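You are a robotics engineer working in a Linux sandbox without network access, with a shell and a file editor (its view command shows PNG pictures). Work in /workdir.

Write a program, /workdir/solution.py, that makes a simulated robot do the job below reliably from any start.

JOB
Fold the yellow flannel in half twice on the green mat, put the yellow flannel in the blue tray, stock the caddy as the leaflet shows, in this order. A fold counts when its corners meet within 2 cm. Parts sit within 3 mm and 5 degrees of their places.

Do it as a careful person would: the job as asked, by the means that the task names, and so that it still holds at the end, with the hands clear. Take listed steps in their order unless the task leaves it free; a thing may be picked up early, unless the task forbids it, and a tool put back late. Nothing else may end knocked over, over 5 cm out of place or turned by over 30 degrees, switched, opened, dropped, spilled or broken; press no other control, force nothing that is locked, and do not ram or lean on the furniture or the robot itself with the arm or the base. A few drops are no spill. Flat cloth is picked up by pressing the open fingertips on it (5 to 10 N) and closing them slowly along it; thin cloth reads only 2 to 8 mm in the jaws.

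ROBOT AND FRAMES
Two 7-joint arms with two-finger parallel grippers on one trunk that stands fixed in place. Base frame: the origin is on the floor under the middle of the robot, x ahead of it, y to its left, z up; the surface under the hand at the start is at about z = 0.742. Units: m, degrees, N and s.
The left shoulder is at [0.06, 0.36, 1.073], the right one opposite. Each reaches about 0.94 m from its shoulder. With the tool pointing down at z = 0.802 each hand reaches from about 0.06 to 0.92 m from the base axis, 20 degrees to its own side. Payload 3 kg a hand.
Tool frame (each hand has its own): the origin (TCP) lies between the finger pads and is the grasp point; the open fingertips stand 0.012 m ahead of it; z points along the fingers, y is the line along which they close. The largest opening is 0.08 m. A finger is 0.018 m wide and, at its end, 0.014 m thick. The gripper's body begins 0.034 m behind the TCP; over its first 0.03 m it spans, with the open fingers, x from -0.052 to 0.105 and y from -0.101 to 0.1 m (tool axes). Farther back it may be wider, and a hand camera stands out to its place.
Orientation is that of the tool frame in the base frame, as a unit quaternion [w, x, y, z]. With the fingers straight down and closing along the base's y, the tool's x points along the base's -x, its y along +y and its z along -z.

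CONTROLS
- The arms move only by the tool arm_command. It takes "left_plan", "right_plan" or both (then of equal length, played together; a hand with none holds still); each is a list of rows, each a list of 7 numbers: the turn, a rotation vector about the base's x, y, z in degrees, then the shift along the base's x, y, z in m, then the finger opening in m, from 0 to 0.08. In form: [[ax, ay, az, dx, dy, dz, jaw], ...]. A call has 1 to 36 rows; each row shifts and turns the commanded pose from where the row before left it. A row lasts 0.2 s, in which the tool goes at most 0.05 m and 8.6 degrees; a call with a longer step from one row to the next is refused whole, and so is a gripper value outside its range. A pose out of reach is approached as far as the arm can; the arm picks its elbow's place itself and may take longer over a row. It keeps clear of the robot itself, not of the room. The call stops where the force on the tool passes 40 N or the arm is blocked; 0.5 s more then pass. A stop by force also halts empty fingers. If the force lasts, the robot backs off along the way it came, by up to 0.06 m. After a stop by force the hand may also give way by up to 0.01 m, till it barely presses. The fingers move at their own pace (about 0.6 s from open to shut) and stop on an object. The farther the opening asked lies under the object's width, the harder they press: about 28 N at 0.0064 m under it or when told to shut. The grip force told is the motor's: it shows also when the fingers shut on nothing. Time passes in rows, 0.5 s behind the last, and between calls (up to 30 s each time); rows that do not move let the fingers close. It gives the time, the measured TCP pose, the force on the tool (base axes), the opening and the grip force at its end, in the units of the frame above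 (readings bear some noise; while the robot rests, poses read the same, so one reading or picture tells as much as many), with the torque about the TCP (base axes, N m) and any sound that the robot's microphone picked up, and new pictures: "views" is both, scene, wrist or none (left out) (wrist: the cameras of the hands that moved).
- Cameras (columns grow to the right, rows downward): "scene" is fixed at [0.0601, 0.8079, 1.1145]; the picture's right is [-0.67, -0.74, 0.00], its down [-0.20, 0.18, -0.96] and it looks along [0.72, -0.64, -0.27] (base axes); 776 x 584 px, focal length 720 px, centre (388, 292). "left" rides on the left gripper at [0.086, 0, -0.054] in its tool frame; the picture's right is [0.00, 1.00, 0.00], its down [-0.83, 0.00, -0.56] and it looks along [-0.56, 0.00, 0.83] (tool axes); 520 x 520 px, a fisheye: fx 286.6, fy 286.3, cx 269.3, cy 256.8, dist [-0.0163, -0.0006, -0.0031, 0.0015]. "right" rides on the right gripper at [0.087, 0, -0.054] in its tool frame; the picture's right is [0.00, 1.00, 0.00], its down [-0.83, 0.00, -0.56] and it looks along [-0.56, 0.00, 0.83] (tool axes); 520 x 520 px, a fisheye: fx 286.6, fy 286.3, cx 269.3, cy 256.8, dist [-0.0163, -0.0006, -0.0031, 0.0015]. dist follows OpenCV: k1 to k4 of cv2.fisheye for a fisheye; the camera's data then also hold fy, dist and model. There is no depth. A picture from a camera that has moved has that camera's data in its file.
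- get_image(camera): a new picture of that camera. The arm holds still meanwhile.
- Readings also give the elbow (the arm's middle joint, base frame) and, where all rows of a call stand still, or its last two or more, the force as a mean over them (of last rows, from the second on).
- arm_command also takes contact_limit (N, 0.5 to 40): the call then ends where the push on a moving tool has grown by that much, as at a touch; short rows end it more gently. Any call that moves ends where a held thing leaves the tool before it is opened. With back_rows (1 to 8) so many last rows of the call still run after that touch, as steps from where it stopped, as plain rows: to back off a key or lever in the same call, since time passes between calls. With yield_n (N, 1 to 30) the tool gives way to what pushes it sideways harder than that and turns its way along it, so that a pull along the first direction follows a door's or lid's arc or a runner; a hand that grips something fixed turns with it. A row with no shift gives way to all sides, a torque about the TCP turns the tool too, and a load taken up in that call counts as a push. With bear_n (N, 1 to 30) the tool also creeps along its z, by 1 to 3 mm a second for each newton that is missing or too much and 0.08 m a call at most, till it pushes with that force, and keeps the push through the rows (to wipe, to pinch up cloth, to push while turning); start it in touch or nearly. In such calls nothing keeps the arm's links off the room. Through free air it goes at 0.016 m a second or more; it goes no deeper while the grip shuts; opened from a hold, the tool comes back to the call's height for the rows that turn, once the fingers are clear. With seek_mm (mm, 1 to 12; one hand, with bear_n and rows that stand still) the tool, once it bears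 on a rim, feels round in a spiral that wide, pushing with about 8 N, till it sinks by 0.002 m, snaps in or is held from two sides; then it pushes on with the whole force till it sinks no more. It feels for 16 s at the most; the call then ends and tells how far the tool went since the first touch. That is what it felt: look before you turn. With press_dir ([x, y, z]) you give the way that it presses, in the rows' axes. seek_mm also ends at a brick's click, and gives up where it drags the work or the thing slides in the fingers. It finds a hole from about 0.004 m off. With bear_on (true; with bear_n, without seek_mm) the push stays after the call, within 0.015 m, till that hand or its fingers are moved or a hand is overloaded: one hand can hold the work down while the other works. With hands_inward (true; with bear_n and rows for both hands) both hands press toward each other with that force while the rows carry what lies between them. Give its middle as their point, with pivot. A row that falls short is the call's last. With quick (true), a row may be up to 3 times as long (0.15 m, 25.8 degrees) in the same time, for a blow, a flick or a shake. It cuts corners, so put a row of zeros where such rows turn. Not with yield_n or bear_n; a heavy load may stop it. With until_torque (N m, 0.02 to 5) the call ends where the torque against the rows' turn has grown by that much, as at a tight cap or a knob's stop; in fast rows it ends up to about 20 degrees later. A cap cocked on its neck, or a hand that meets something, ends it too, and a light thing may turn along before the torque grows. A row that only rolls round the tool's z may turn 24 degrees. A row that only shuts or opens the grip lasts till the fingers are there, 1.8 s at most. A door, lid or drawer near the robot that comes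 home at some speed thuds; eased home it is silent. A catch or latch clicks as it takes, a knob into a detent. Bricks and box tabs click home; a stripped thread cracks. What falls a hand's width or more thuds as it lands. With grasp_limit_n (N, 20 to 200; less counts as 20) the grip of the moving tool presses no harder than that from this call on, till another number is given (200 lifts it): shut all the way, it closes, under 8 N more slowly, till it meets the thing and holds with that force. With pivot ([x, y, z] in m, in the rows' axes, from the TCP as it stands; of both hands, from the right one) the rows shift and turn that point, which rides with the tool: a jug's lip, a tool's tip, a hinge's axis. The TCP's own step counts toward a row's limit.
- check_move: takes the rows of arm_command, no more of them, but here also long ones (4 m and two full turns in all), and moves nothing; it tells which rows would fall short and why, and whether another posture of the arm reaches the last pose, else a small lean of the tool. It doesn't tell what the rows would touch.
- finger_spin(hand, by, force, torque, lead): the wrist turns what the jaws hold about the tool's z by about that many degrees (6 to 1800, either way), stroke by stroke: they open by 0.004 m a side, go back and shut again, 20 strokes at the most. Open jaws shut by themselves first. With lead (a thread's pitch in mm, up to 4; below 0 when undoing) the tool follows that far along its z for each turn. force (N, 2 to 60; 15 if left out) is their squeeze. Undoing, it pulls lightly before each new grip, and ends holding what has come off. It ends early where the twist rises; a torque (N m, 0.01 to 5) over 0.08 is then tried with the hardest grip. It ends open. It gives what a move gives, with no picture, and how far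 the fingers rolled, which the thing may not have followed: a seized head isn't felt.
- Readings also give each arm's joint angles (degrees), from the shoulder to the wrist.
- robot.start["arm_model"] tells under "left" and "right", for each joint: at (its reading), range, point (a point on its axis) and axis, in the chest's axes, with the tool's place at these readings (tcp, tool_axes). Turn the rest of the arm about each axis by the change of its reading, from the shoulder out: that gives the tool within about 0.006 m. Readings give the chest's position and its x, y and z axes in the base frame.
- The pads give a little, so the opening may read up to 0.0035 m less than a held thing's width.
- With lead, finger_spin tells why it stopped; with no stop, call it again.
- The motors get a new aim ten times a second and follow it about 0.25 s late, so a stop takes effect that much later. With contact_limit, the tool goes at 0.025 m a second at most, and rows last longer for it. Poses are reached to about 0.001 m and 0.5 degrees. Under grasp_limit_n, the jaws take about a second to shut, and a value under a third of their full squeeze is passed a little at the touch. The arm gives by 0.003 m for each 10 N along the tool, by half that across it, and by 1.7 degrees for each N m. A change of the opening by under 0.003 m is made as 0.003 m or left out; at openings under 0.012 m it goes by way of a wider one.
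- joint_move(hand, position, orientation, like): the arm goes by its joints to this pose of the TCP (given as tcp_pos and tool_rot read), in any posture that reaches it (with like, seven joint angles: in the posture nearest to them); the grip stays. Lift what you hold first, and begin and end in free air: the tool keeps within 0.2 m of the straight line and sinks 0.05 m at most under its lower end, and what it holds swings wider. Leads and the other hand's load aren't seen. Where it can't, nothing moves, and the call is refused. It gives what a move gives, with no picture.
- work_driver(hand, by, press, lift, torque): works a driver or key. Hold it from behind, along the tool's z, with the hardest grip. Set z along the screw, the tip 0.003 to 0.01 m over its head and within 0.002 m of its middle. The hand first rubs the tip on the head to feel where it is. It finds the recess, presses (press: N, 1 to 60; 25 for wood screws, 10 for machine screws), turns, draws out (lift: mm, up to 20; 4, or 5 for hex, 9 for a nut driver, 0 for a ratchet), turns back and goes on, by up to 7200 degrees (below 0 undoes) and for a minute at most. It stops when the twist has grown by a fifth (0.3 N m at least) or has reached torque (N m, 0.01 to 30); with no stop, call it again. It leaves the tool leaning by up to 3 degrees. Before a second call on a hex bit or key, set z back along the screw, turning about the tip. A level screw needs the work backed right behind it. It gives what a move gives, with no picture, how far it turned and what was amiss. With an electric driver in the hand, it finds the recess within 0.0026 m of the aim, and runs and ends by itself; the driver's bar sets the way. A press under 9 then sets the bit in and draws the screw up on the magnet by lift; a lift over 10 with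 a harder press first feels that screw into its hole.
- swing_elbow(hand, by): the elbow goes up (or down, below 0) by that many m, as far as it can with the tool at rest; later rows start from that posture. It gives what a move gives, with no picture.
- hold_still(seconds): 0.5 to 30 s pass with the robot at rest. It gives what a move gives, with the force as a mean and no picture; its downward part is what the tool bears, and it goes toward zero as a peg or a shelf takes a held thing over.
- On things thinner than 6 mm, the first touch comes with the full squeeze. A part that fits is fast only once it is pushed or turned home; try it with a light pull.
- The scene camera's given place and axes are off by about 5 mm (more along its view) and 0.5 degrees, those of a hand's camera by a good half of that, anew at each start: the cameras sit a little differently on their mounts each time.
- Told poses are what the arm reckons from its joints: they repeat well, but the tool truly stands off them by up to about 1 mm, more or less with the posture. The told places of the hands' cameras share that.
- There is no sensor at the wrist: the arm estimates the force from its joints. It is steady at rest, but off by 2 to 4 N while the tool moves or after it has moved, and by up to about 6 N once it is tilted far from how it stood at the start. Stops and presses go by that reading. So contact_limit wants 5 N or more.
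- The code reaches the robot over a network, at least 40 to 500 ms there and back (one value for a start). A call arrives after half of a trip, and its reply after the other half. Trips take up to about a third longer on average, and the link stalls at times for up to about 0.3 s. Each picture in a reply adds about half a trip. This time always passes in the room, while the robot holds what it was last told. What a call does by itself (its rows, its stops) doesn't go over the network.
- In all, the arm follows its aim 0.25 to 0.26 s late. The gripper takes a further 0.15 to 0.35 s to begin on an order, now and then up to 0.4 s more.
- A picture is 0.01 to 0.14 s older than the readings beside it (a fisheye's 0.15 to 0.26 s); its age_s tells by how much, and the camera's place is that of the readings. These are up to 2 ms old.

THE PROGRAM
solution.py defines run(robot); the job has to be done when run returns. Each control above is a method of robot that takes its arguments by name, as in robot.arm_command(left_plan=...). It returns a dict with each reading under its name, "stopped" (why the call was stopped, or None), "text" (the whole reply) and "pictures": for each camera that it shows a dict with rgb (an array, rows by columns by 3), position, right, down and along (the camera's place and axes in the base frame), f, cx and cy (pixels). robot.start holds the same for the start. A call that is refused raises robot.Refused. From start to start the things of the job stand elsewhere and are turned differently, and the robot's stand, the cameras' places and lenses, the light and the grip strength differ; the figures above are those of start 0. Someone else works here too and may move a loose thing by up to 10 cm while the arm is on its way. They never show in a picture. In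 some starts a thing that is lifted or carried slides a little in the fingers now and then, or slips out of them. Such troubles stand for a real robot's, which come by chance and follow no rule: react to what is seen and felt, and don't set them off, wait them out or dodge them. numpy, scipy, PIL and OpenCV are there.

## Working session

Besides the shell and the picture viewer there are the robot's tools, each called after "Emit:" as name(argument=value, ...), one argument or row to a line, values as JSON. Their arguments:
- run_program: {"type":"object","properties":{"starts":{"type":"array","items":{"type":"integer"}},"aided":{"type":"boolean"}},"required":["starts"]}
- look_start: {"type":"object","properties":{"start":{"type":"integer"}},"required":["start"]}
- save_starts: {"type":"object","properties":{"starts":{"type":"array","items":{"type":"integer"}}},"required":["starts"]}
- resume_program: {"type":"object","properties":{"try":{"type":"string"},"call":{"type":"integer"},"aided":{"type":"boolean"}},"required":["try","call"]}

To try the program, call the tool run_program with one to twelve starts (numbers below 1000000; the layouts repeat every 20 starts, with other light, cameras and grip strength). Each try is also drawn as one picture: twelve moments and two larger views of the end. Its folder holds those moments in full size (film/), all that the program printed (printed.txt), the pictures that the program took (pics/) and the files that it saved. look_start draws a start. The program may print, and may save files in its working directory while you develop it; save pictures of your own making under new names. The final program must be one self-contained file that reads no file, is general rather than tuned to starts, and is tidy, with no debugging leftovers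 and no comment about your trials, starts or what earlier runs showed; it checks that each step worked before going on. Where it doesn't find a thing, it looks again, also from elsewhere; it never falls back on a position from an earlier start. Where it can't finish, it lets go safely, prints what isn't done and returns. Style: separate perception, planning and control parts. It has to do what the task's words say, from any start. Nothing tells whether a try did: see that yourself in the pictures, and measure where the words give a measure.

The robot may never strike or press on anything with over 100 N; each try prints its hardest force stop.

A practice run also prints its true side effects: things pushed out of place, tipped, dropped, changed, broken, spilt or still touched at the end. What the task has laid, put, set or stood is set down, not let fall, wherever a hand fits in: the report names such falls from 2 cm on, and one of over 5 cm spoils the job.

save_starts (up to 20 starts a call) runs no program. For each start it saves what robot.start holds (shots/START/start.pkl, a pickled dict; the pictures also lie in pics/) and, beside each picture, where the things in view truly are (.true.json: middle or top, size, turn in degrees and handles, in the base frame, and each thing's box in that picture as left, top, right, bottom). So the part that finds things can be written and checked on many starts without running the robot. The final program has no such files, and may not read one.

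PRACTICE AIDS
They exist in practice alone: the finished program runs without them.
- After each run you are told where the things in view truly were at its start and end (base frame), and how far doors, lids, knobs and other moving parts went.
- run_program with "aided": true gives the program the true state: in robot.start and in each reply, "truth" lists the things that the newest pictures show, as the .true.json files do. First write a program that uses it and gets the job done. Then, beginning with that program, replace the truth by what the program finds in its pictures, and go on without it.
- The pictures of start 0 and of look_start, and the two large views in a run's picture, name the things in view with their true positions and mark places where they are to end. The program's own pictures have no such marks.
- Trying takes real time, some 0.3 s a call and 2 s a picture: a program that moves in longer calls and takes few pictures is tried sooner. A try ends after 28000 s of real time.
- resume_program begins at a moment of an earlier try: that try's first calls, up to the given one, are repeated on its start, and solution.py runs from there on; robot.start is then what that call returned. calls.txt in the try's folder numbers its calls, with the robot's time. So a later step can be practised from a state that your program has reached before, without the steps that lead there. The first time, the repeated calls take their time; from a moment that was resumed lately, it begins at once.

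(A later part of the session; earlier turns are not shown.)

View /workdir/v/a.png

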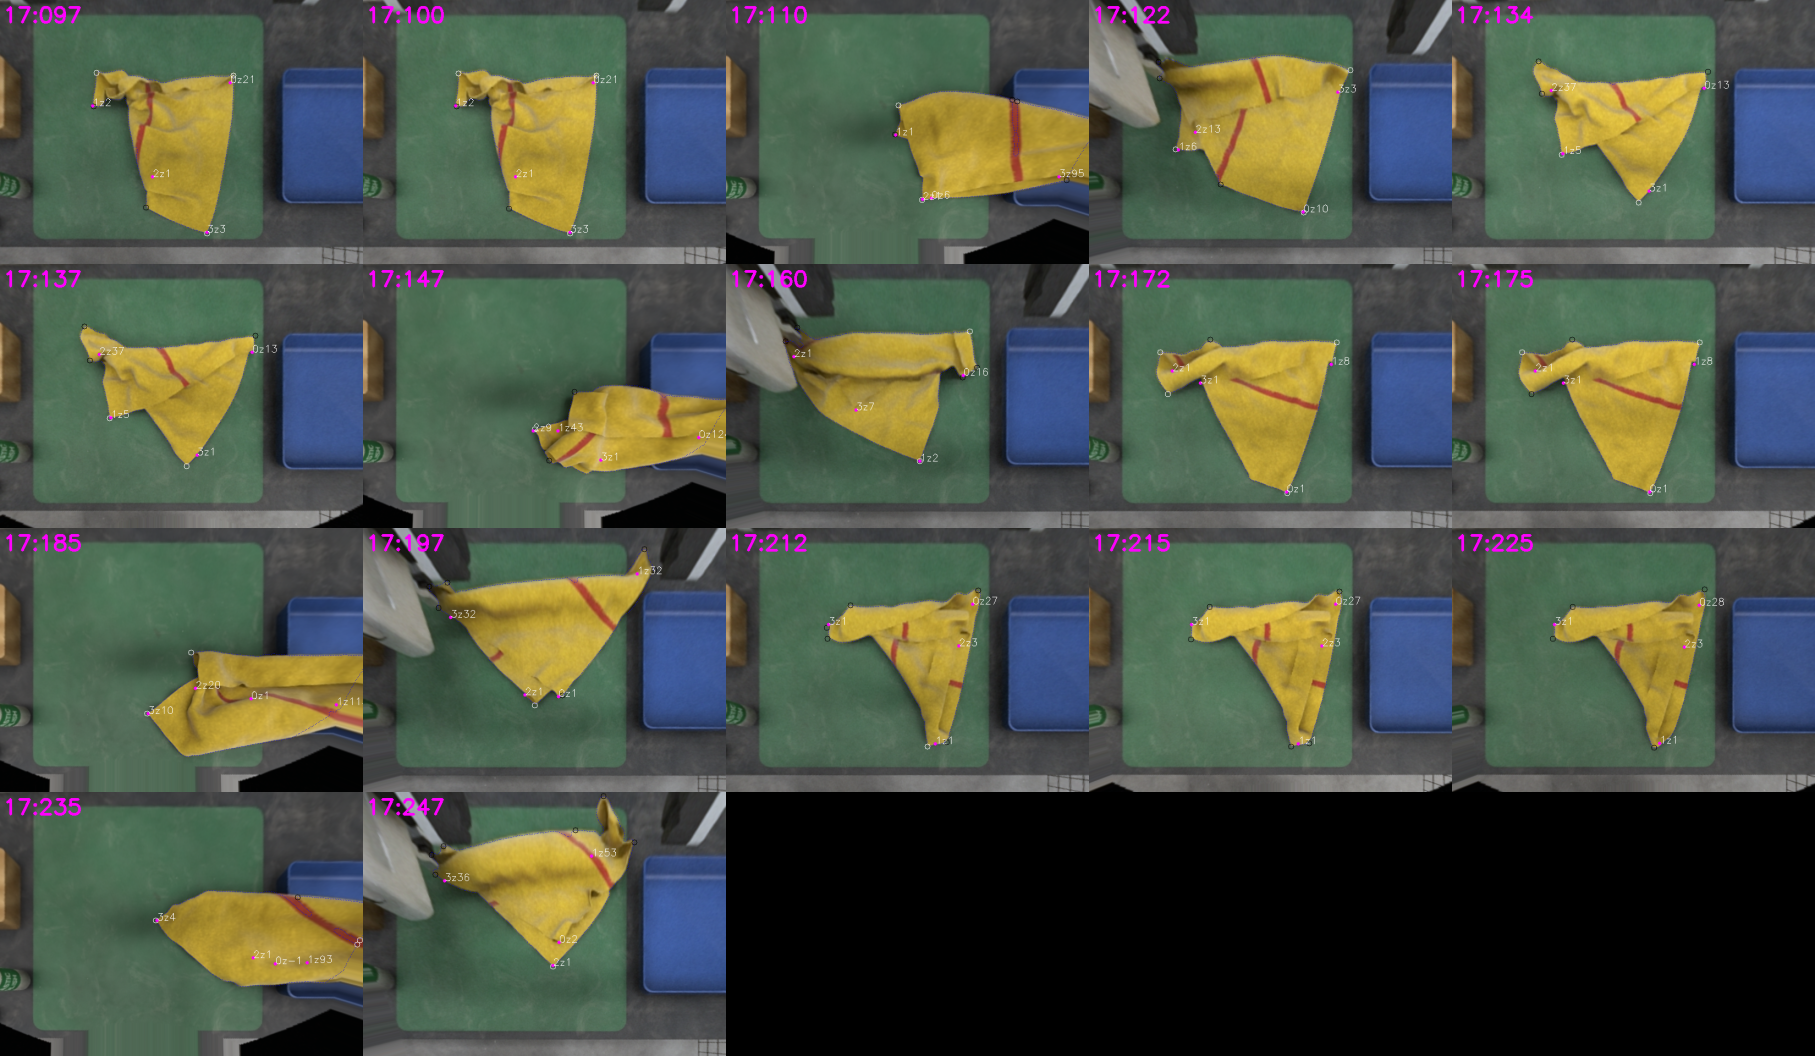

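```bash
cd /workdir; ls; wc -l src/*.py; cat src/a_base.py; cat src/d_ctl.py; cat harness.py; cat src/z_run.py
```

```text
__pycache__
cam.py
dev.py
harness.py
kin.py
lg.sh
mock.py
mont.py
pics
runs
shots
show.py
sm.py
solution.py
src
src_048
src_056
st.py
start0
t_cal.py
t_cal2.py
t_cal3.py
t_first.py
t_mock.py
tm.py
tops.py
two.sh
v
view.py
zoom.py
zv.py
  126 src/a_base.py
  391 src/b_see.py
  111 src/d_ctl.py
  450 src/e_cloth.py
   22 src/z_run.py
 1100 total
"""Fold the flannel twice on the mat, lay it in the tray, then stock the polishing caddy.

The file has four parts: geometry, perception, planning and control; run() is at the end.
Lengths are in metres, angles in degrees, all places in the robot's base frame.
"""
import copy
import itertools
from dataclasses import dataclass, field, replace

import cv2
import numpy as np
from scipy import ndimage, optimize
from scipy.spatial.transform import Rotation

# ======================================================================================
# Geometry
# ======================================================================================

HANDS = ("left", "right")
SHOULDER = {"left": np.array([0.06, 0.36, 1.073]), "right": np.array([0.06, -0.36, 1.073])}
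WRIST_BEHIND, WRIST_ASIDE = 0.207, 0.088    # the wrist's centre as seen from the TCP
EASY_STRETCH, FULL_STRETCH = 0.700, 0.713   # shoulder to wrist: with room to spare, and at most
TIP_AHEAD, FINGER_HALF_WIDTH, JAW_MAX = 0.012, 0.009, 0.08
FINGERS_DOWN = Rotation.from_matrix(np.diag([-1.0, 1.0, -1.0]))
MAT_Z, BENCH_Z = 0.742, 0.740
UP, DOWN = np.array([0.0, 0.0, 1.0]), [0.0, 0.0, -1.0]


class Trouble(Exception):
    """A step did not work out; the message says how."""


def unit(v):
    v = np.asarray(v, float)
    return v / max(np.linalg.norm(v), 1e-12)


def heading(angle):
    return np.array([np.cos(np.radians(angle)), np.sin(np.radians(angle))])


def angle_of(v):
    return float(np.degrees(np.arctan2(v[1], v[0])))


def wrap(angle, period=360.0):
    return (angle + period / 2) % period - period / 2


def left_of(v):
    return np.array([-v[1], v[0]])


def at(xy, z):
    return np.array([xy[0], xy[1], z], float)


def turn2d(angle):
    return np.column_stack([heading(angle), left_of(heading(angle))])


@dataclass(frozen=True, eq=False)
class Pose:
    """A hand's pose: turned by yaw about the vertical, then leant so that the fingers point
    along the level vector lean, by as many degrees as it is long. At yaw 0 the fingers close
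    along y and the camera is on the robot's side. Yaw is not wrapped: it follows the wrist."""
    pos: np.ndarray
    yaw: float = 0.0
    lean: np.ndarray = field(default_factory=lambda: np.zeros(2))

    @property
    def rotation(self):
        leaning = Rotation.from_rotvec([self.lean[1], -self.lean[0], 0], degrees=True)
        return leaning * Rotation.from_euler("z", self.yaw, degrees=True) * FINGERS_DOWN

    @property
    def axes(self):
        return self.rotation.as_matrix()

    @staticmethod
    def from_rotation(pos, rotation, near_yaw):
        fingers = rotation.as_matrix()[:, 2]
        lean = unit(fingers[:2]) * np.degrees(np.arccos(np.clip(-fingers[2], -1, 1)))
        rest = rotation.as_matrix().T @ Pose(pos, 0.0, lean).axes
        yaw = np.degrees(np.arctan2(rest[1, 0], rest[0, 0]))
        return Pose(np.asarray(pos, float), near_yaw + wrap(yaw - near_yaw), lean)

    def shifted(self, by):
        return replace(self, pos=self.pos + by)

    def raised(self, by):
        return self.shifted(by * UP)

    def blend(self, other, share):
        return Pose(self.pos + share * (other.pos - self.pos), self.yaw + share * (other.yaw - self.yaw),
                    self.lean + share * (other.lean - self.lean))


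def bearing(hand, pos):
    """The direction from the hand's shoulder to a place."""
    return angle_of(np.asarray(pos)[:2] - SHOULDER[hand][:2])


def stretch(hand, pose):
    """How far from the shoulder the wrist must be for this pose."""
    fingers = pose.axes[:, 2]
    span = pose.pos - WRIST_BEHIND * fingers - SHOULDER[hand]
    along = span @ fingers
    return np.hypot(np.linalg.norm(span - along * fingers) - WRIST_ASIDE, along)


def eased(hand, pose, most=60):
    """The pose, leant further away from the shoulder just as far as the arm's reach asks."""
    away = heading(bearing(hand, pose.pos))
    for tilt in range(0, most + 1, 2):
        leant = replace(pose, lean=pose.lean + tilt * away)
        if stretch(hand, leant) < EASY_STRETCH + 0.005:
            break
    return leant


def reaching(hand, pos, yaw=0.0, most=60):
    """The most upright pose that the arm reaches at pos."""
    return eased(hand, Pose(np.asarray(pos, float), yaw), most)


# ======================================================================================
# Control: moving the hands
# ======================================================================================

class Arms:
    """Straight moves of one or both hands, their grips and their cameras."""

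    ROWS, MOST_TURN = 36, 8.0

    def __init__(self, robot):
        self.robot = robot
        self.reading = robot.start
        self.jaw = {hand: 0.0 if self.reading[hand + "_gripper_force"] > 8 else JAW_MAX for hand in HANDS}
        self.mounts = {hand: np.zeros(6) for hand in HANDS}

    def pose(self, hand):
        pos = np.array(self.reading[hand + "_tcp_pos"], float)
        w, x, y, z = self.reading[hand + "_tool_rot"]
        roll = self.reading[hand + "_joint angles"][6] * (1 if hand == "left" else -1)
        return Pose.from_rotation(pos, Rotation.from_quat([x, y, z, w]), bearing(hand, pos) + roll)

    def width(self, hand):
        return float(self.reading[hand + "_gripper_width"])

    def force(self, hand):
        return np.array(self.reading.get(hand + "_mean force", self.reading[hand + "_ft_force"]), float)

    def torque(self, hand):
        return np.array(self.reading[hand + "_torque"], float)

    def look(self, camera):
        """A picture taken once the arm has settled."""
        self.wait(0.5)
        view = View(self.robot.get_image(camera=camera)["pictures"][camera])
        return view.remounted(self.mounts.get(camera, np.zeros(6)))

    def wait(self, seconds):
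        self.reading = self.robot.hold_still(seconds=seconds)

    def play(self, rows, **options):
        """Send rows (hand -> list); returns why the call was stopped, or None."""
        plans = {hand + "_plan": [[float(v) for v in row] for row in plan] for hand, plan in rows.items()}
        self.reading = self.robot.arm_command(**plans, **options)
        self.jaw.update({hand: float(plan[-1][6]) for hand, plan in rows.items()})
        return self.reading["stopped"]

    def row(self, hand, start, goal):
        return [*(goal.rotation * start.rotation.inv()).as_rotvec(degrees=True), *(goal.pos - start.pos), self.jaw[hand]]

    def rows_along(self, paths, speed):
        """Rows that take the hands through their waypoints in step, at this speed in m/s."""
        now = {hand: self.pose(hand) for hand in paths}
        rows = {hand: [] for hand in paths}
        for goals in zip(*paths.values()):
            legs = {hand: (now[hand], goal) for hand, goal in zip(paths, goals)}
            count = max(max(np.linalg.norm(b.pos - a.pos) / (0.2 * speed),
                            np.hypot(b.yaw - a.yaw, 1.2 * np.linalg.norm(b.lean - a.lean)) / self.MOST_TURN)
                        for a, b in legs.values())
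            count = max(1, int(np.ceil(count)))
            for hand, (a, b) in legs.items():
                poses = [a.blend(b, k / count) for k in range(count + 1)]
                rows[hand] += [self.row(hand, p, q) for p, q in zip(poses, poses[1:])]
                now[hand] = b
        return rows

    def head_for(self, speed=0.22, **paths):
        """Move hands (left=, right=: a pose or a list of as many); returns why they did not arrive, or None."""
        paths = {hand: path if isinstance(path, list) else [path] for hand, path in paths.items()}
        rows = self.rows_along(paths, speed)
        for first in range(0, len(next(iter(rows.values()))), self.ROWS):
            stopped = self.play({hand: plan[first:first + self.ROWS] for hand, plan in rows.items()})
            if stopped:
                return stopped
        for hand, path in paths.items():
            if np.linalg.norm(self.pose(hand).pos - path[-1].pos) > 0.012:
                return f"the {hand} hand fell short of {np.round(path[-1].pos, 3)}"
        return None

    def move(self, speed=0.22, **paths):
        """As head_for, where the hands have to arrive."""
        hindrance = self.head_for(speed, **paths)
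        if hindrance:
            raise Trouble(hindrance)

    def possible(self, **paths):
        """Whether the arms can follow these paths (as for move) without falling short."""
        plans = {}
        for hand, path in paths.items():
            poses = [self.pose(hand)] + (path if isinstance(path, list) else [path])
            steps = [a.blend(b, share) for a, b in zip(poses, poses[1:]) for share in (0, 0.5)] + poses[-1:]
            plans[hand + "_plan"] = [[float(v) for v in self.row(hand, p, q)] for p, q in zip(steps, steps[1:])]
        verdict = self.robot.check_move(**plans)["text"]
        note("check", verdict[:150]) if "fall short" in verdict else None
        return "fall short" not in verdict

    def first_possible(self, choices):
        """The first of some sets of paths (hand -> path) that the arms can follow."""
        for paths in choices:
            if self.possible(**paths):
                return paths
        raise Trouble("the arms find no way")

    def press(self, hands, force, rows):
        """Bear down with the hands where they are."""
        self.play({hand: [[0] * 6 + [self.jaw[hand]]] * rows for hand in hands}, bear_n=force, press_dir=DOWN)

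    def grip(self, **jaws):
        """Open or shut hands (left=, right=: the opening) where they are."""
        self.play({hand: [[0] * 6 + [jaw]] for hand, jaw in jaws.items()})


"""Development wrapper: logs every call and keeps the flannel's views."""
import glob, time, builtins, traceback, numpy as np, cv2, types, sys, pickle, json
from PIL import Image
def log(*a):
    with open('log.txt','a') as f: builtins.print(*[np.round(x,4).tolist() if isinstance(x,(np.ndarray,float)) else x for x in a],file=f)
def build():
    return ''.join(open(f).read() for f in sorted(glob.glob('/workdir/src/*.py')))
def load():
    m=types.ModuleType('sol'); sys.modules['sol']=m; m.note=log
    src=build(); open('sol_used.py','w').write(src) if 'runs' in __import__('os').getcwd() else None
    import linecache; linecache.cache['sol.py']=(len(src),None,src.splitlines(True),'sol.py')
    exec(compile(src,'sol.py','exec'),m.__dict__); return m
def thing(o,name):
    for t in o.get('truth') or []:
        if t['name']==name: return t
class Proxy:
    def __init__(s,r): s._r=r; s.start=r.start; s.Refused=r.Refused; s.n=0; s.last=r.start; s.read=r.start; s.pic=None
    def __getattr__(s,name):
        def f(**kw):
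            t=time.time(); s.n+=1
            fr=[x.name for x in traceback.extract_stack() if x.filename=='sol.py' and x.name not in('play','run','<lambda>')]
            try: o=getattr(s._r,name)(**kw)
            except Exception as e: log(f'[{s.n}] {name} REFUSED',e,kw); raise
            s.last=o
            if 'left_tcp_pos' in o: s.read=o
            ex={k:v for k,v in kw.items() if not k.endswith('_plan')}
            for c,p in o.get('pictures',{}).items():
                Image.fromarray(p['rgb']).save(f'c{s.n:03d}_{c}.png')
                json.dump({**{k:(v.tolist() if hasattr(v,'tolist') else v) for k,v in p.items() if k!='rgb'},'truth':o.get('truth'),'pose':{k:v for k,v in getattr(s,'read',{}).items() if k.startswith(c+'_')}},open(f'c{s.n:03d}_{c}.json','w'))
            fl=thing(o,'yellow flannel') if name=='get_image' else None
            log(f"[{s.n}] {'>'.join(fr[-3:])} t={o.get('clock','')} r={time.time()-t:.0f}",ex or '',('STOP '+o['stopped'][:90]) if o.get('stopped') else '',
                *[f"{h[0]}:{o[h+'_tcp_pos']} F{o[h+'_ft_force']} w{o[h+'_gripper_width']} g{o[h+'_gripper_force']}" for h in('left','right') if h+'_plan' in kw and h+'_tcp_pos' in o],
                *( [fl['own_corners'],fl['lies_open']] if fl else []),*[v for k,v in o.items() if 'sound' in k or 'heard' in k])
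            return o
        return f
def draw(m,f,truth,label):
    i=np.clip(f.plan.image,0,255).astype(np.uint8).copy(); P=lambda p: tuple(int(round(v)) for v in ((np.array(p[:2])-f.plan.low)/f.plan.step)[::-1])
    for p in f.outline[::3]: cv2.circle(i,P(p),0,(0,0,255),-1)
    for c in f.corners(): cv2.circle(i,P(c.tip),5,(255,255,255) if c.square else (0,0,0),1)
    i=i[::-1,::-1].copy(); H,W=i.shape[:2]
    if truth:
        for k,c in enumerate(truth['own_corners']):
            q=P(c); q=(W-1-q[0],H-1-q[1]); cv2.circle(i,q,3,(255,0,255),-1); cv2.putText(i,f'{k}z{int((c[2]-0.742)*1000)}',q,0,0.6,(255,255,255),1)
    return i[90:-70,90:-130]
def setup(robot):
    m=load(); p=Proxy(robot); init=m.Flannel.__init__
    def wrapped(self,*a,**k):
        init(self,*a,**k); Image.fromarray(draw(m,self,thing(p.last,'yellow flannel'),'')).save(f'top{p.n:03d}.png')
    m.Flannel.__init__=wrapped
    return m,p
def run(robot,f=None):
    m,p=setup(robot)
    try: (f or (lambda m,p:m.run(p)))(m,p)
    except Exception as e:
        log(traceback.format_exc()); print('EXC',repr(e)[:200],'at call',p.n)
def variant(n):
    import os
    for k in range(n):
        try: os.mkdir(f'/workdir/v/lock{k}'); log('variant',k,time.strftime('%X')); return k
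        except FileExistsError: pass
    return 0

def resumed(m,p,run):
    """Arms and Folder as they were in an earlier try, with its calibration."""
    import os
    from cam import loadpic
    A=m.Arms(p); cache=f'/workdir/runs/{run}/cal.pkl'
    if not os.path.exists(cache):
        views={h:[m.View(loadpic(f)) for f in sorted(glob.glob(f'/workdir/runs/{run}/c0*_{h}.png'))[:3]] for h in m.HANDS}
        mounts,mat=m.calibrate(views,m.find_mat(views['right'][0])); pickle.dump((mounts,mat.middle,mat.yaw),open(cache,'wb'))
    A.mounts,c,yaw=pickle.load(open(cache,'rb'))
    return A,m.Folder(A,m.Rectangle(c,m.MAT_SIZE,yaw))

def locate_mat(arms):
    """Find the mat and, by looking at it from several sides, how the hands' cameras sit."""
    arms.move(left=Pose(np.array([0.48, 0.36, 1.03])), right=Pose(np.array([0.62, -0.08, 1.06])))
    views = {"right": [arms.look("right")], "left": []}
    mat = find_mat(views["right"][0])
    x, y = mat.middle
    for hand, place, yaw in (("right", (x - 0.05, y - 0.06, 0.92), 80), ("right", (x - 0.14, y - 0.12, 0.86), 0),
                             ("left", (0.62, y + 0.08, 1.05), 0), ("left", (x - 0.05, y + 0.10, 0.92), -90),
                             ("left", (x - 0.14, y + 0.12, 0.88), 0)):
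        aside = {"right": Pose(np.array([0.55, y - 0.32, 0.98]))} if hand == "left" else {}
        arms.move(**{hand: reaching(hand, place, yaw)}, **aside)
        views[hand].append(arms.look(hand))
    arms.mounts, mat = calibrate(views, mat)
    return mat, find_tray(views["right"][0])


def run(robot):
    arms = Arms(robot)
    mat, tray = locate_mat(arms)
    note("mat", mat.middle, mat.yaw, tray.middle, tray.size)
    Folder(arms, mat).fold_and_stow()
```

```bash
cd /workdir; cat src/e_cloth.py
```

```text
# ======================================================================================
# Planning: grips on the flannel
# ======================================================================================

PINCH_JAW, PINCH_FORCE = 0.039, 9.0
CLOTH_WIDTH = 0.0008        # shut jaws that read more than this hold cloth
EDGE_INSET, SIDE_INSET = 0.011, 0.02    # where the outer fingertip stands from a corner's two edges
INWARD_YAW = {"left": -90.0, "right": 90.0}     # fingers closing along x, cameras on the outside


def pinch_pose(hand, spot, yaw, layers=1, least_tilt=0):
    """The pose with both fingertips on the cloth at spot, tipped about their line if reach asks for it, or None."""
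    way = heading(yaw) * (1 if least_tilt or abs(wrap(yaw - bearing(hand, spot))) < 90 else -1)
    for tilt in range(least_tilt, 29, 2):
        sin, cos = np.sin(np.radians(tilt)), np.cos(np.radians(tilt))
        ahead = TIP_AHEAD * sin - (FINGER_HALF_WIDTH - 0.003) * cos * min(tilt / 6, 1)
        height = TIP_AHEAD * cos + (FINGER_HALF_WIDTH - 0.003) * sin
        pose = Pose(at(spot - ahead * way, MAT_Z + 0.002 * layers + height), yaw, tilt * way)
        if stretch(hand, pose) < EASY_STRETCH + 0.004:
            break
    return pose if stretch(hand, pose) < FULL_STRETCH else None


def required(pose):
    if pose is None:
        raise Trouble("the flannel is out of reach")
    return pose


def yaws_about(yaw, spread=45):
    return [yaw + turn for turn in sorted(range(-spread, spread + 1, 15), key=abs)]


def nearest_pinch(hand, flannel, target, yaws, jaw, least_tilt=0):
    """The pinch nearest to target that has both fingertips on the cloth, or None; earlier yaws are preferred."""
    offsets = 0.002 * np.moveaxis(np.mgrid[-35:36, -35:36], 0, -1).reshape(-1, 2)
    spots, best = target + offsets, (np.inf, None)
    for rank, yaw in enumerate(yaws):
        span = (jaw / 2 + 0.004) * left_of(heading(yaw))
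        room = np.min([flannel.inside_by(spots + share * span) for share in (-1, 0, 1)], axis=0)
        cost = np.linalg.norm(offsets, axis=1) + 10 * np.maximum(0.008 - room, 0) + 0.001 * rank
        pose = pinch_pose(hand, spots[np.argmin(cost)], yaw, 1, least_tilt)
        if pose is not None and cost.min() < best[0]:
            best = cost.min(), pose
    return best[1]


def edge_pinch(hand, flannel, direction, jaw):
    """The pinch that raises a ridge along an edge of the clean corner that stands out this way, or None."""
    corner = flannel.outer_corner(direction)
    if corner is None:
        return None
    along, inward = (corner.ahead, corner.back) if hand == "left" else (corner.back, corner.ahead)
    turn = wrap(angle_of(along) - INWARD_YAW[hand])
    spot = corner.tip + SIDE_INSET * along + (EDGE_INSET + jaw / 2) * inward
    return pinch_pose(hand, spot, INWARD_YAW[hand] + turn) if abs(turn) < 70 else None


def trailing_corner_pinches(flannel, jaw):
    """Right-hand pinches at the corner nearest to the robot; the later ones lean away from the left arm."""
    tip = flannel.farthest(unit([-1, -0.1]))
    return [edge_pinch("right", flannel, [-1, -0.1], jaw), nearest_pinch("right", flannel, tip, yaws_about(45, 30), jaw),
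            nearest_pinch("right", flannel, tip, [60, 75], jaw, 14), nearest_pinch("right", flannel, tip, [75, 90], jaw, 24)]


def crease_pinches(flannel, sheet):
    """Pinches at both ends of the open sheet's middle line."""
    pinches = {}
    for hand, way in (("left", 1), ("right", -1)):
        outward = way * heading(sheet.yaw + 90)
        spot = sheet.middle + (flannel.reach(sheet.middle, outward) - 0.013) * outward
        pinches[hand] = required(pinch_pose(hand, spot, INWARD_YAW[hand] + sheet.yaw))
    return pinches


def abreast(centre, line, span, yaws, leans):
    """Poses for both hands, span apart along a level line from left to right, leaning alike as far as reach asks."""
    places = {hand: centre + at(way * span / 2 * line, 0) for hand, way in (("left", -1), ("right", 1))}
    tight = max(HANDS, key=lambda hand: stretch(hand, Pose(places[hand], yaws[hand], leans[hand])))
    away = heading(bearing(tight, places[tight]))
    for tilt in range(0, 41, 2):
        poses = {hand: Pose(places[hand], yaws[hand], leans[hand] + tilt * away) for hand in HANDS}
        if all(stretch(hand, pose) < EASY_STRETCH + 0.004 for hand, pose in poses.items()):
            break
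    return poses


def quarter_turn(start, goal, span, leans):
    """Paths that lift hands standing one behind the other, leaning apart, and bring them side by side."""
    steps = []
    for share, height, turn in ((0, 0.06, 8), (0.15, 0.125, 30), (0.5, 0.19, 62), (1, 0.19, 90)):
        line = heading(-turn)
        own = {hand: lean * min(1, (90 - turn) / 60) * line for hand, lean in zip(HANDS, leans)}
        steps.append(abreast(at(start + share * (goal - start), MAT_Z + height), line, span,
                             dict(left=-turn, right=180 - turn), own))
    return {hand: [step[hand] for step in steps] for hand in HANDS}


def way_into_tray(tray, corner):
    """The right hand's path from the folded flannel's closed corner: a run-up, so that this corner leads
    and no edge meets the rim flat on, then over the rim and round into the tray's far corner."""
    stations = [(-0.025, 0.17, 0.025, -90), (-0.02, 0.135, 0.052, -90), (-0.01, 0.05, 0.052, -90), (0.0, -0.01, 0.05, -85),
                (0.032, -0.06, 0.045, -65), (0.059, -0.075, 0.035, -50), (0.054, -0.07, 0.022, -50)]
    start = tray.local(corner)[1]
    if start > 0.24:
        stations.insert(0, (-0.025, start - 0.06, 0.02, -75))
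    stations = [station for station in stations[:-2] if station[1] < start - 0.02] + stations[-2:]
    return [reaching("right", at(tray.place(along, across), MAT_Z + height), tray.yaw + yaw)
            for along, across, height, yaw in stations]


# ======================================================================================
# Control: the flannel
# ======================================================================================

class Folder:
    """Opens the flannel out, folds it and lays it in the tray.

    Cloth that is let down on the mat tucks its corners under. So whatever is laid first hangs
    before the bench and is then drawn over the bench's edge. Places are given as ahead of
    the mat's near edge, aside of the lane along which the flannel is laid, and height.
    """

    def __init__(self, arms, mat):
        self.arms, self.mat = arms, mat
        self.near = mat.middle[0] - mat.size[0] / 2
        shoulder_x, shoulder_y, _ = SHOULDER["left"]
        self.lane = max(mat.middle[1] - 0.035, shoulder_y - 0.135 - np.sqrt(0.85 ** 2 - (self.near + 0.235 - shoulder_x) ** 2))
        self.far = min(0.265, shoulder_x - self.near + np.sqrt(0.85 ** 2 - (shoulder_y - 0.135 - self.lane) ** 2))
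        self.misses = 0

    def spot(self, ahead, aside, height):
        return np.array([self.near + ahead, self.lane + aside, MAT_Z + height])

    def hover(self, hand, ahead, aside, height, yaw=0.0):
        return reaching(hand, self.spot(ahead, aside, height), yaw)

    def see(self, hand):
        return Flannel(self.arms.look(hand), self.mat.middle)

    def withdraw(self, hand):
        """The path that takes a hand up from the bench and out to its side."""
        pose = self.arms.pose(hand)
        return [pose.raised(max(MAT_Z + 0.14 - pose.pos[2], 0)), self.hover(hand, -0.03, 0.36 if hand == "left" else -0.36, 0.26)]

    def survey(self, ahead=0.11, aside=0.0, height=0.26):
        """Take both empty hands away and look at the flannel from above, or from farther round if it does not show."""
        arms = self.arms
        arms.jaw.update(dict.fromkeys(HANDS, JAW_MAX))
        arms.move(left=self.withdraw("left"), right=[self.withdraw("right")[0], self.hover("right", ahead, aside, height)])
        for other in (-0.25, 0.1):
            try:
                return self.see("right")
            except Trouble:
                arms.move(right=self.hover("right", 0.08, other, 0.34))
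        return self.see("right")

    # ---- pinching

    def holds(self, hand):
        return self.arms.jaw[hand] == 0 and self.arms.width(hand) > CLOTH_WIDTH

    @property
    def jaw(self):
        """The opening for pinches that need not be exact; it changes after each miss."""
        return PINCH_JAW + 0.006 * (self.misses % 3)

    def touch_down(self, poses, jaw, force, thick=0.003):
        """Set the open fingertips on the cloth."""
        self.arms.jaw.update(dict.fromkeys(poses, jaw))
        self.arms.move(**{hand: [pose.raised(0.07), pose.raised(thick + 0.01), pose.raised(thick)] for hand, pose in poses.items()})
        self.arms.press(poses, force, 6)

    def level(self, poses, jaw):
        """Roll the pressing hands until both fingertips bear a share of the load."""
        for _ in range(3):
            turns = {}
            for hand, pose in poses.items():
                axis = at(heading(pose.yaw), 0)
                share = self.arms.torque(hand) @ axis / (PINCH_FORCE * (jaw / 2 + 0.007))
                turns[hand] = 1.2 * np.sign(share) * axis * (abs(share) > 0.7)
            if not any(turn.any() for turn in turns.values()):
                return
            self.arms.play({hand: [[*turn / 2, 0, 0, 0, jaw]] * 2 + [[0] * 6 + [jaw]] * 3 for hand, turn in turns.items()},
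                           bear_n=PINCH_FORCE, press_dir=DOWN)

    def closing_rows(self, hand, yaw):
        """Rows that shut the fingers slowly; the hand stirs a little, as a row at rest would wait for them."""
        gap = max(self.arms.width(hand), 0.0)
        return [[0, 0, 0, *((-1) ** k * 0.0012 * heading(yaw)), 0, width]
                for k, width in enumerate([*np.linspace(gap, min(gap, 0.011), 7)[1:], 0, 0])]

    def pinch(self, poses, jaw=PINCH_JAW, thick=0.003):
        """Press the open fingertips on the cloth, close them slowly and ease off; says whether all hands hold it."""
        arms = self.arms
        self.touch_down(poses, jaw, PINCH_FORCE, thick)
        self.level(poses, jaw)
        for _ in range(3):
            rows = {hand: self.closing_rows(hand, pose.yaw) for hand, pose in poses.items()}
            if not arms.play(rows, bear_n=PINCH_FORCE, press_dir=DOWN):
                break
            arms.jaw.update({hand: max(arms.width(hand), 0.0) for hand in poses})
            arms.press(poses, PINCH_FORCE, 4)
        arms.play({hand: [[0, 0, 0, 0, 0, 0.001, 0]] * 4 + [[0, 0, 0, 0, 0, 0.003, 0]] * 3 for hand in poses})
        held = all(self.holds(hand) for hand in poses)
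        self.misses += not held
        note("pinch", held) if not held else None
        return held

    def let_go(self, *hands):
        self.arms.grip(**dict.fromkeys(hands, 0.05))
        self.arms.move(speed=0.15, **{hand: self.arms.pose(hand).raised(0.06) for hand in hands})

    def take(self, hand, lookout, choose, thick=0.003):
        """Look from lookout and make the first possible one of the pinches that choose(flannel) plans."""
        for _ in range(4):
            self.arms.jaw[hand] = JAW_MAX
            self.arms.move(**{hand: lookout})
            choices = ({hand: [pose.raised(0.07), pose]} for pose in choose(self.see(hand)) if pose is not None)
            if self.pinch({hand: self.arms.first_possible(choices)[hand][-1]}, self.jaw, thick):
                return
            self.let_go(hand)
        raise Trouble(f"the {hand} hand gets no hold of the flannel")

    # ---- carrying

    def span(self):
        return float(np.linalg.norm(self.arms.pose("left").pos - self.arms.pose("right").pos))

    def carry(self, stations, span, yaws=INWARD_YAW, speed=0.15):
        """Move both hands, span apart, through (ahead, aside, height) stations."""
        self.arms.move(speed=speed, **{hand: [self.hover(hand, ahead, aside + way * span / 2, height, yaws[hand])
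                                              for ahead, aside, height in stations]
                                       for hand, way in (("left", 1), ("right", -1))})
        if not all(self.holds(hand) for hand in HANDS):
            raise Trouble("the flannel slipped out of a hand")

    def hang_and_lay(self, span, first=0.0, last=0.0, yaws=INWARD_YAW):
        """Let the flannel hang from both hands and draw it out flat on the mat, from one aside to another."""
        self.carry([(0.05, first, 0.2), (-0.05, first, 0.3)], span, yaws, 0.2)
        self.carry([(-0.05, first, 0.21), (0.1, (first + last) / 2, 0.19),
                    (self.far - 0.015, last, 0.115 + (0.265 - self.far) / 2), (self.far, last, 0.055)], span, yaws)

    def put_down(self):
        """Let go of whatever the hands still hold, low over the mat."""
        arms = self.arms
        holding = [hand for hand in HANDS if self.holds(hand)]
        for hand in HANDS:
            if hand not in holding:
                arms.grip(**{hand: 0.05})
                arms.head_for(**{hand: self.withdraw(hand)})
        if not holding:
            return
        middle = np.mean([arms.pose(hand).pos for hand in holding], axis=0)
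        if middle[2] > MAT_Z + 0.075 or middle[0] < self.near:
            shift = (self.spot(0.22, 0.0, 0.0) - middle)[:2]
            arms.head_for(speed=0.15, **{hand: [
                reaching(hand, at(arms.pose(hand).pos[:2] + share * shift, MAT_Z + height), arms.pose(hand).yaw)
                for share, height in ((0.3, 0.26), (0.7, 0.2), (1, 0.06))] for hand in holding})
        arms.grip(**dict.fromkeys(holding, 0.05))

    # ---- opening out

    def lay_from_heap(self, flannel):
        """Find two neighbouring corners of a heap, as the lowest points of the hanging cloth, and lay it out by them."""
        arms = self.arms
        on_mat = self.mat.outside_by(flannel.middle) < 0
        self.take("right", reaching("right", at(flannel.middle - (0.06, 0), MAT_Z + 0.24)), thick=0.01, choose=lambda seen: [
            nearest_pinch("right", seen, seen.farthest(unit([-0.3, -1])) if on_mat else seen.middle, yaws_about(15), self.jaw),
            nearest_pinch("right", seen, seen.farthest(unit([-1, 0])), yaws_about(0), self.jaw)])
        yaw = bearing("right", self.spot(0.13, 0, 0))
        shift = max(0.0, -0.075 - self.lane)
        arms.move(right=[eased("right", arms.pose("right").raised(0.1 if on_mat else 0.25)),
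                         self.hover("right", 0.13, min(0.11 + shift, 0.17), 0.47, yaw)])
        arms.move(speed=0.17, right=[self.hover("right", 0.13, aside + shift, height, yaw)
                                     for aside, height in ((-0.07, 0.29), (-0.25, 0.13), (-0.30, 0.12))])
        self.take("left", self.hover("left", 0.17, 0.05 + shift, 0.22), thick=0.005, choose=lambda seen: [
            nearest_pinch("left", seen, seen.farthest([0, 1]), yaws_about(-30, 30), self.jaw)])
        span = self.span()
        note("diagonal", span)
        self.hang_and_lay(span, 0.08 - span / 2, 0.14 - span / 2, dict(left=-85.0, right=0.0))
        self.let_go("right")
        self.take("right", self.hover("right", 0.07, -0.07, 0.22), lambda seen: trailing_corner_pinches(seen, self.jaw))
        note("side", self.span())
        self.hang_and_lay(np.clip(self.span() - 0.015, 0.2, 0.26))
        self.let_go(*HANDS)

    def lay_again(self, flannel):
        """Take the two near corners of a roughly open flannel and lay it out anew by them."""
        poses, clean = {}, True
        for hand, way in (("left", 0.8), ("right", -0.8)):
            poses[hand] = edge_pinch(hand, flannel, [-1, way], self.jaw)
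            if poses[hand] is None:
                tip, clean = flannel.farthest(unit([-1, way])), False
                poses[hand] = required(nearest_pinch(hand, flannel, tip, yaws_about(INWARD_YAW[hand], 30), self.jaw))
        if poses["left"].pos[1] - poses["right"].pos[1] < 0.14:
            return self.lay_from_heap(flannel)
        if not self.pinch(poses, self.jaw):
            raise Trouble("a pinch came up empty")
        note("pair", clean, self.span())
        self.hang_and_lay(FLANNEL_SIDE - 2 * SIDE_INSET - 0.01 if clean else min(self.span() + 0.02, 0.25))
        self.let_go(*HANDS)

    def open_out(self):
        """Lay the flannel out until it lies open; returns it with its square."""
        in_a_row = 0
        for _ in range(PASSES):
            flannel = self.survey()
            sheet = flannel.spread_sheet()
            note("open", flannel.area / FLANNEL_SIDE ** 2)
            if sheet is not None:
                return flannel, sheet
            in_a_row = in_a_row + 1 if flannel.area > 0.54 * FLANNEL_SIDE ** 2 and in_a_row < 4 else 0
            try:
                self.lay_again(flannel) if in_a_row else self.lay_from_heap(flannel)
            except Trouble as trouble:
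                note("trouble", trouble)
                self.put_down()
        raise Trouble("the flannel does not come open")

    # ---- folding

    def lay_folded(self, span, aside, last_height):
        """Draw the halves that hang before the bench on to the mat; the opened fingers stroke the crease flat."""
        arms = self.arms
        self.carry([(-0.04, aside, 0.115), (0.07, aside, 0.09), (0.155, aside, last_height + 0.008), (0.17, aside, last_height)],
                   span, speed=0.12)
        arms.grip(**dict.fromkeys(HANDS, 0.02))
        arms.move(speed=0.1, **{hand: [eased(hand, arms.pose(hand).shifted(step)) for step in ([0.035, 0, 0], [0.04, 0, 0.05])]
                                for hand in HANDS})

    def fold_first(self, flannel, sheet):
        """Lift the sheet by its middle line, so that both halves hang together, and lay them down."""
        if not self.pinch(crease_pinches(flannel, sheet)):
            raise Trouble("a pinch came up empty")
        span = self.span() - 0.002
        self.carry([(0.14, 0, 0.1), (0.05, 0, 0.19), (-0.04, 0, 0.19)], span)
        self.lay_folded(span, 0.0, 0.02)
        note("STAGE first")
        flannel = self.survey(0.1, 0, 0.2)
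        if not flannel.is_folded(1):
            raise Trouble("the first fold's corners do not meet")
        return flannel

    def take_open_edge(self, edge, yaw):
        """Pinch both layers at a place on the strip's open edge with the left hand.

        A pinch takes only the layer that the fingertips touch. So the upper one is pushed back a little,
        and the fingers lean so that just their rims bear on the lower one, which lifts the other in.
        """
        arms, inward = self.arms, heading(yaw)
        for start, push in ((0.012, 0.014), (0.018, 0.009), (0.02, 0.009)):
            self.touch_down({"left": required(pinch_pose("left", edge + start * inward, yaw, 2))}, PINCH_JAW, 5)
            arms.play({"left": [[0, 0, 0, *(push / 4 * inward), 0, PINCH_JAW]] * 4}, bear_n=5, press_dir=DOWN)
            arms.move(speed=0.1, left=arms.pose("left").raised(0.04))
            edge = edge - self.see("left").reach(edge, -inward, 0.025) * inward
            if self.pinch({"left": required(pinch_pose("left", edge + 0.0035 * inward, yaw, 1, 24))}):
                arms.move(speed=0.1, left=arms.pose("left").raised(0.005))
                if mat_shows(arms.look("left"), edge + 0.005 * inward):
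                    return
            self.let_go("left")
        raise Trouble("the left hand gets no hold of the strip's lower layer")

    def fold_second(self, flannel):
        """Lift the strip by its middle line, turn it side-on and lay its halves down together."""
        arms, strip = self.arms, flannel.box()
        ahead = heading(strip.yaw)
        edge = strip.middle - flannel.reach(strip.middle, -ahead) * ahead
        crease = strip.middle + (flannel.reach(strip.middle, ahead) - 0.009) * ahead
        arms.move(right=Pose(at(crease - [0.06, 0.24], MAT_Z + 0.17), 180), left=Pose(at(edge + [0, 0.2], MAT_Z + 0.17)))
        self.take_open_edge(edge, strip.yaw)
        for inset in (0, 0.003, -0.002):
            if self.pinch({"right": required(pinch_pose("right", crease - inset * ahead, strip.yaw + 180, 2))}, thick=0.004):
                break
            self.let_go("right")
        else:
            raise Trouble("the right hand gets no hold of the strip's crease")
        span, aside = self.span() + 0.002, self.mat.middle[1] + 0.025 - self.lane
        start, goal = (arms.pose("left").pos + arms.pose("right").pos)[:2] / 2, self.spot(-0.04, aside, 0)[:2]
        arms.move(speed=0.14, **arms.first_possible(quarter_turn(start, goal, span, leans) for leans in (
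            (25, -6), (28, 0), (22, -12), (30, -10), (18, -16))))
        self.lay_folded(span, aside, 0.029)
        note("STAGE second")
        flannel = self.survey(0.08, aside, 0.16)
        if not flannel.is_folded(2):
            raise Trouble("the second fold's corners do not meet")
        return flannel

    # ---- into the tray

    def squeeze_corner(self, tip, outward):
        """Take the folded flannel's closed corner, where all layers join, between the right hand's fingers."""
        arms = self.arms
        pose = required(pinch_pose("right", tip - 0.017 * outward, angle_of(outward), 0))
        self.touch_down({"right": pose}, 0.064, 5)
        arms.play({"right": [[0, 0, 0, 0, 0, 0.0005, 0.064]] * 2})
        for _ in range(3):
            if not arms.play({"right": self.closing_rows("right", pose.yaw) + [[0] * 7]}):
                break
        arms.move(speed=0.05, right=arms.pose("right").raised(0.008))

    def see_tray(self):
        for ahead, aside, height in ((-0.02, -0.31, 0.2), (-0.08, -0.3, 0.33), (-0.1, -0.4, 0.33)):
            self.arms.move(right=[self.withdraw("right")[0], reaching("right", at(self.mat.place(ahead, aside), MAT_Z + height))])
            view = self.arms.look("right")
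            tray = find_tray(view)
            if tray is not None:
                return tray, Flannel(view, self.mat.middle)
        raise Trouble("the tray is not in view")

    def lay_in_tray(self):
        """Draw the folded flannel into the tray, closed corner first."""
        arms, leading = self.arms, -45.0
        tray, flannel = self.see_tray()
        for _ in range(3):
            arms.move(right=reaching("right", at(flannel.middle - (0.03, 0), MAT_Z + 0.16)))
            flannel = self.see("right")
            square = flannel.box()
            leading += wrap(square.yaw + 45 - leading, 90)
            tip = flannel.farthest(heading(leading))
            self.squeeze_corner(tip, heading(leading))
            if self.holds("right"):
                arms.head_for(speed=0.1, right=way_into_tray(tray, tip))
                leading = -65.0
            arms.grip(right=0.03)
            arms.jaw["right"] = 0.05
            note("STAGE tray")
            tray, flannel = self.see_tray()
            if not flannel.is_folded(2, slack=0.008):
                break
            if flannel.lies_in(tray):
                return
        raise Trouble("the flannel does not lie folded in the tray")

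    def fold_and_stow(self):
        """The flannel's whole job; whatever goes wrong, it starts again from laying the flannel out."""
        for left_over in reversed(range(ROUNDS)):
            try:
                self.fold_second(self.fold_first(*self.open_out()))
                return self.lay_in_tray()
            except Trouble as trouble:
                note("redo", trouble)
                self.put_down()
                if not left_over:
                    raise


PASSES, ROUNDS = 6, 1
```

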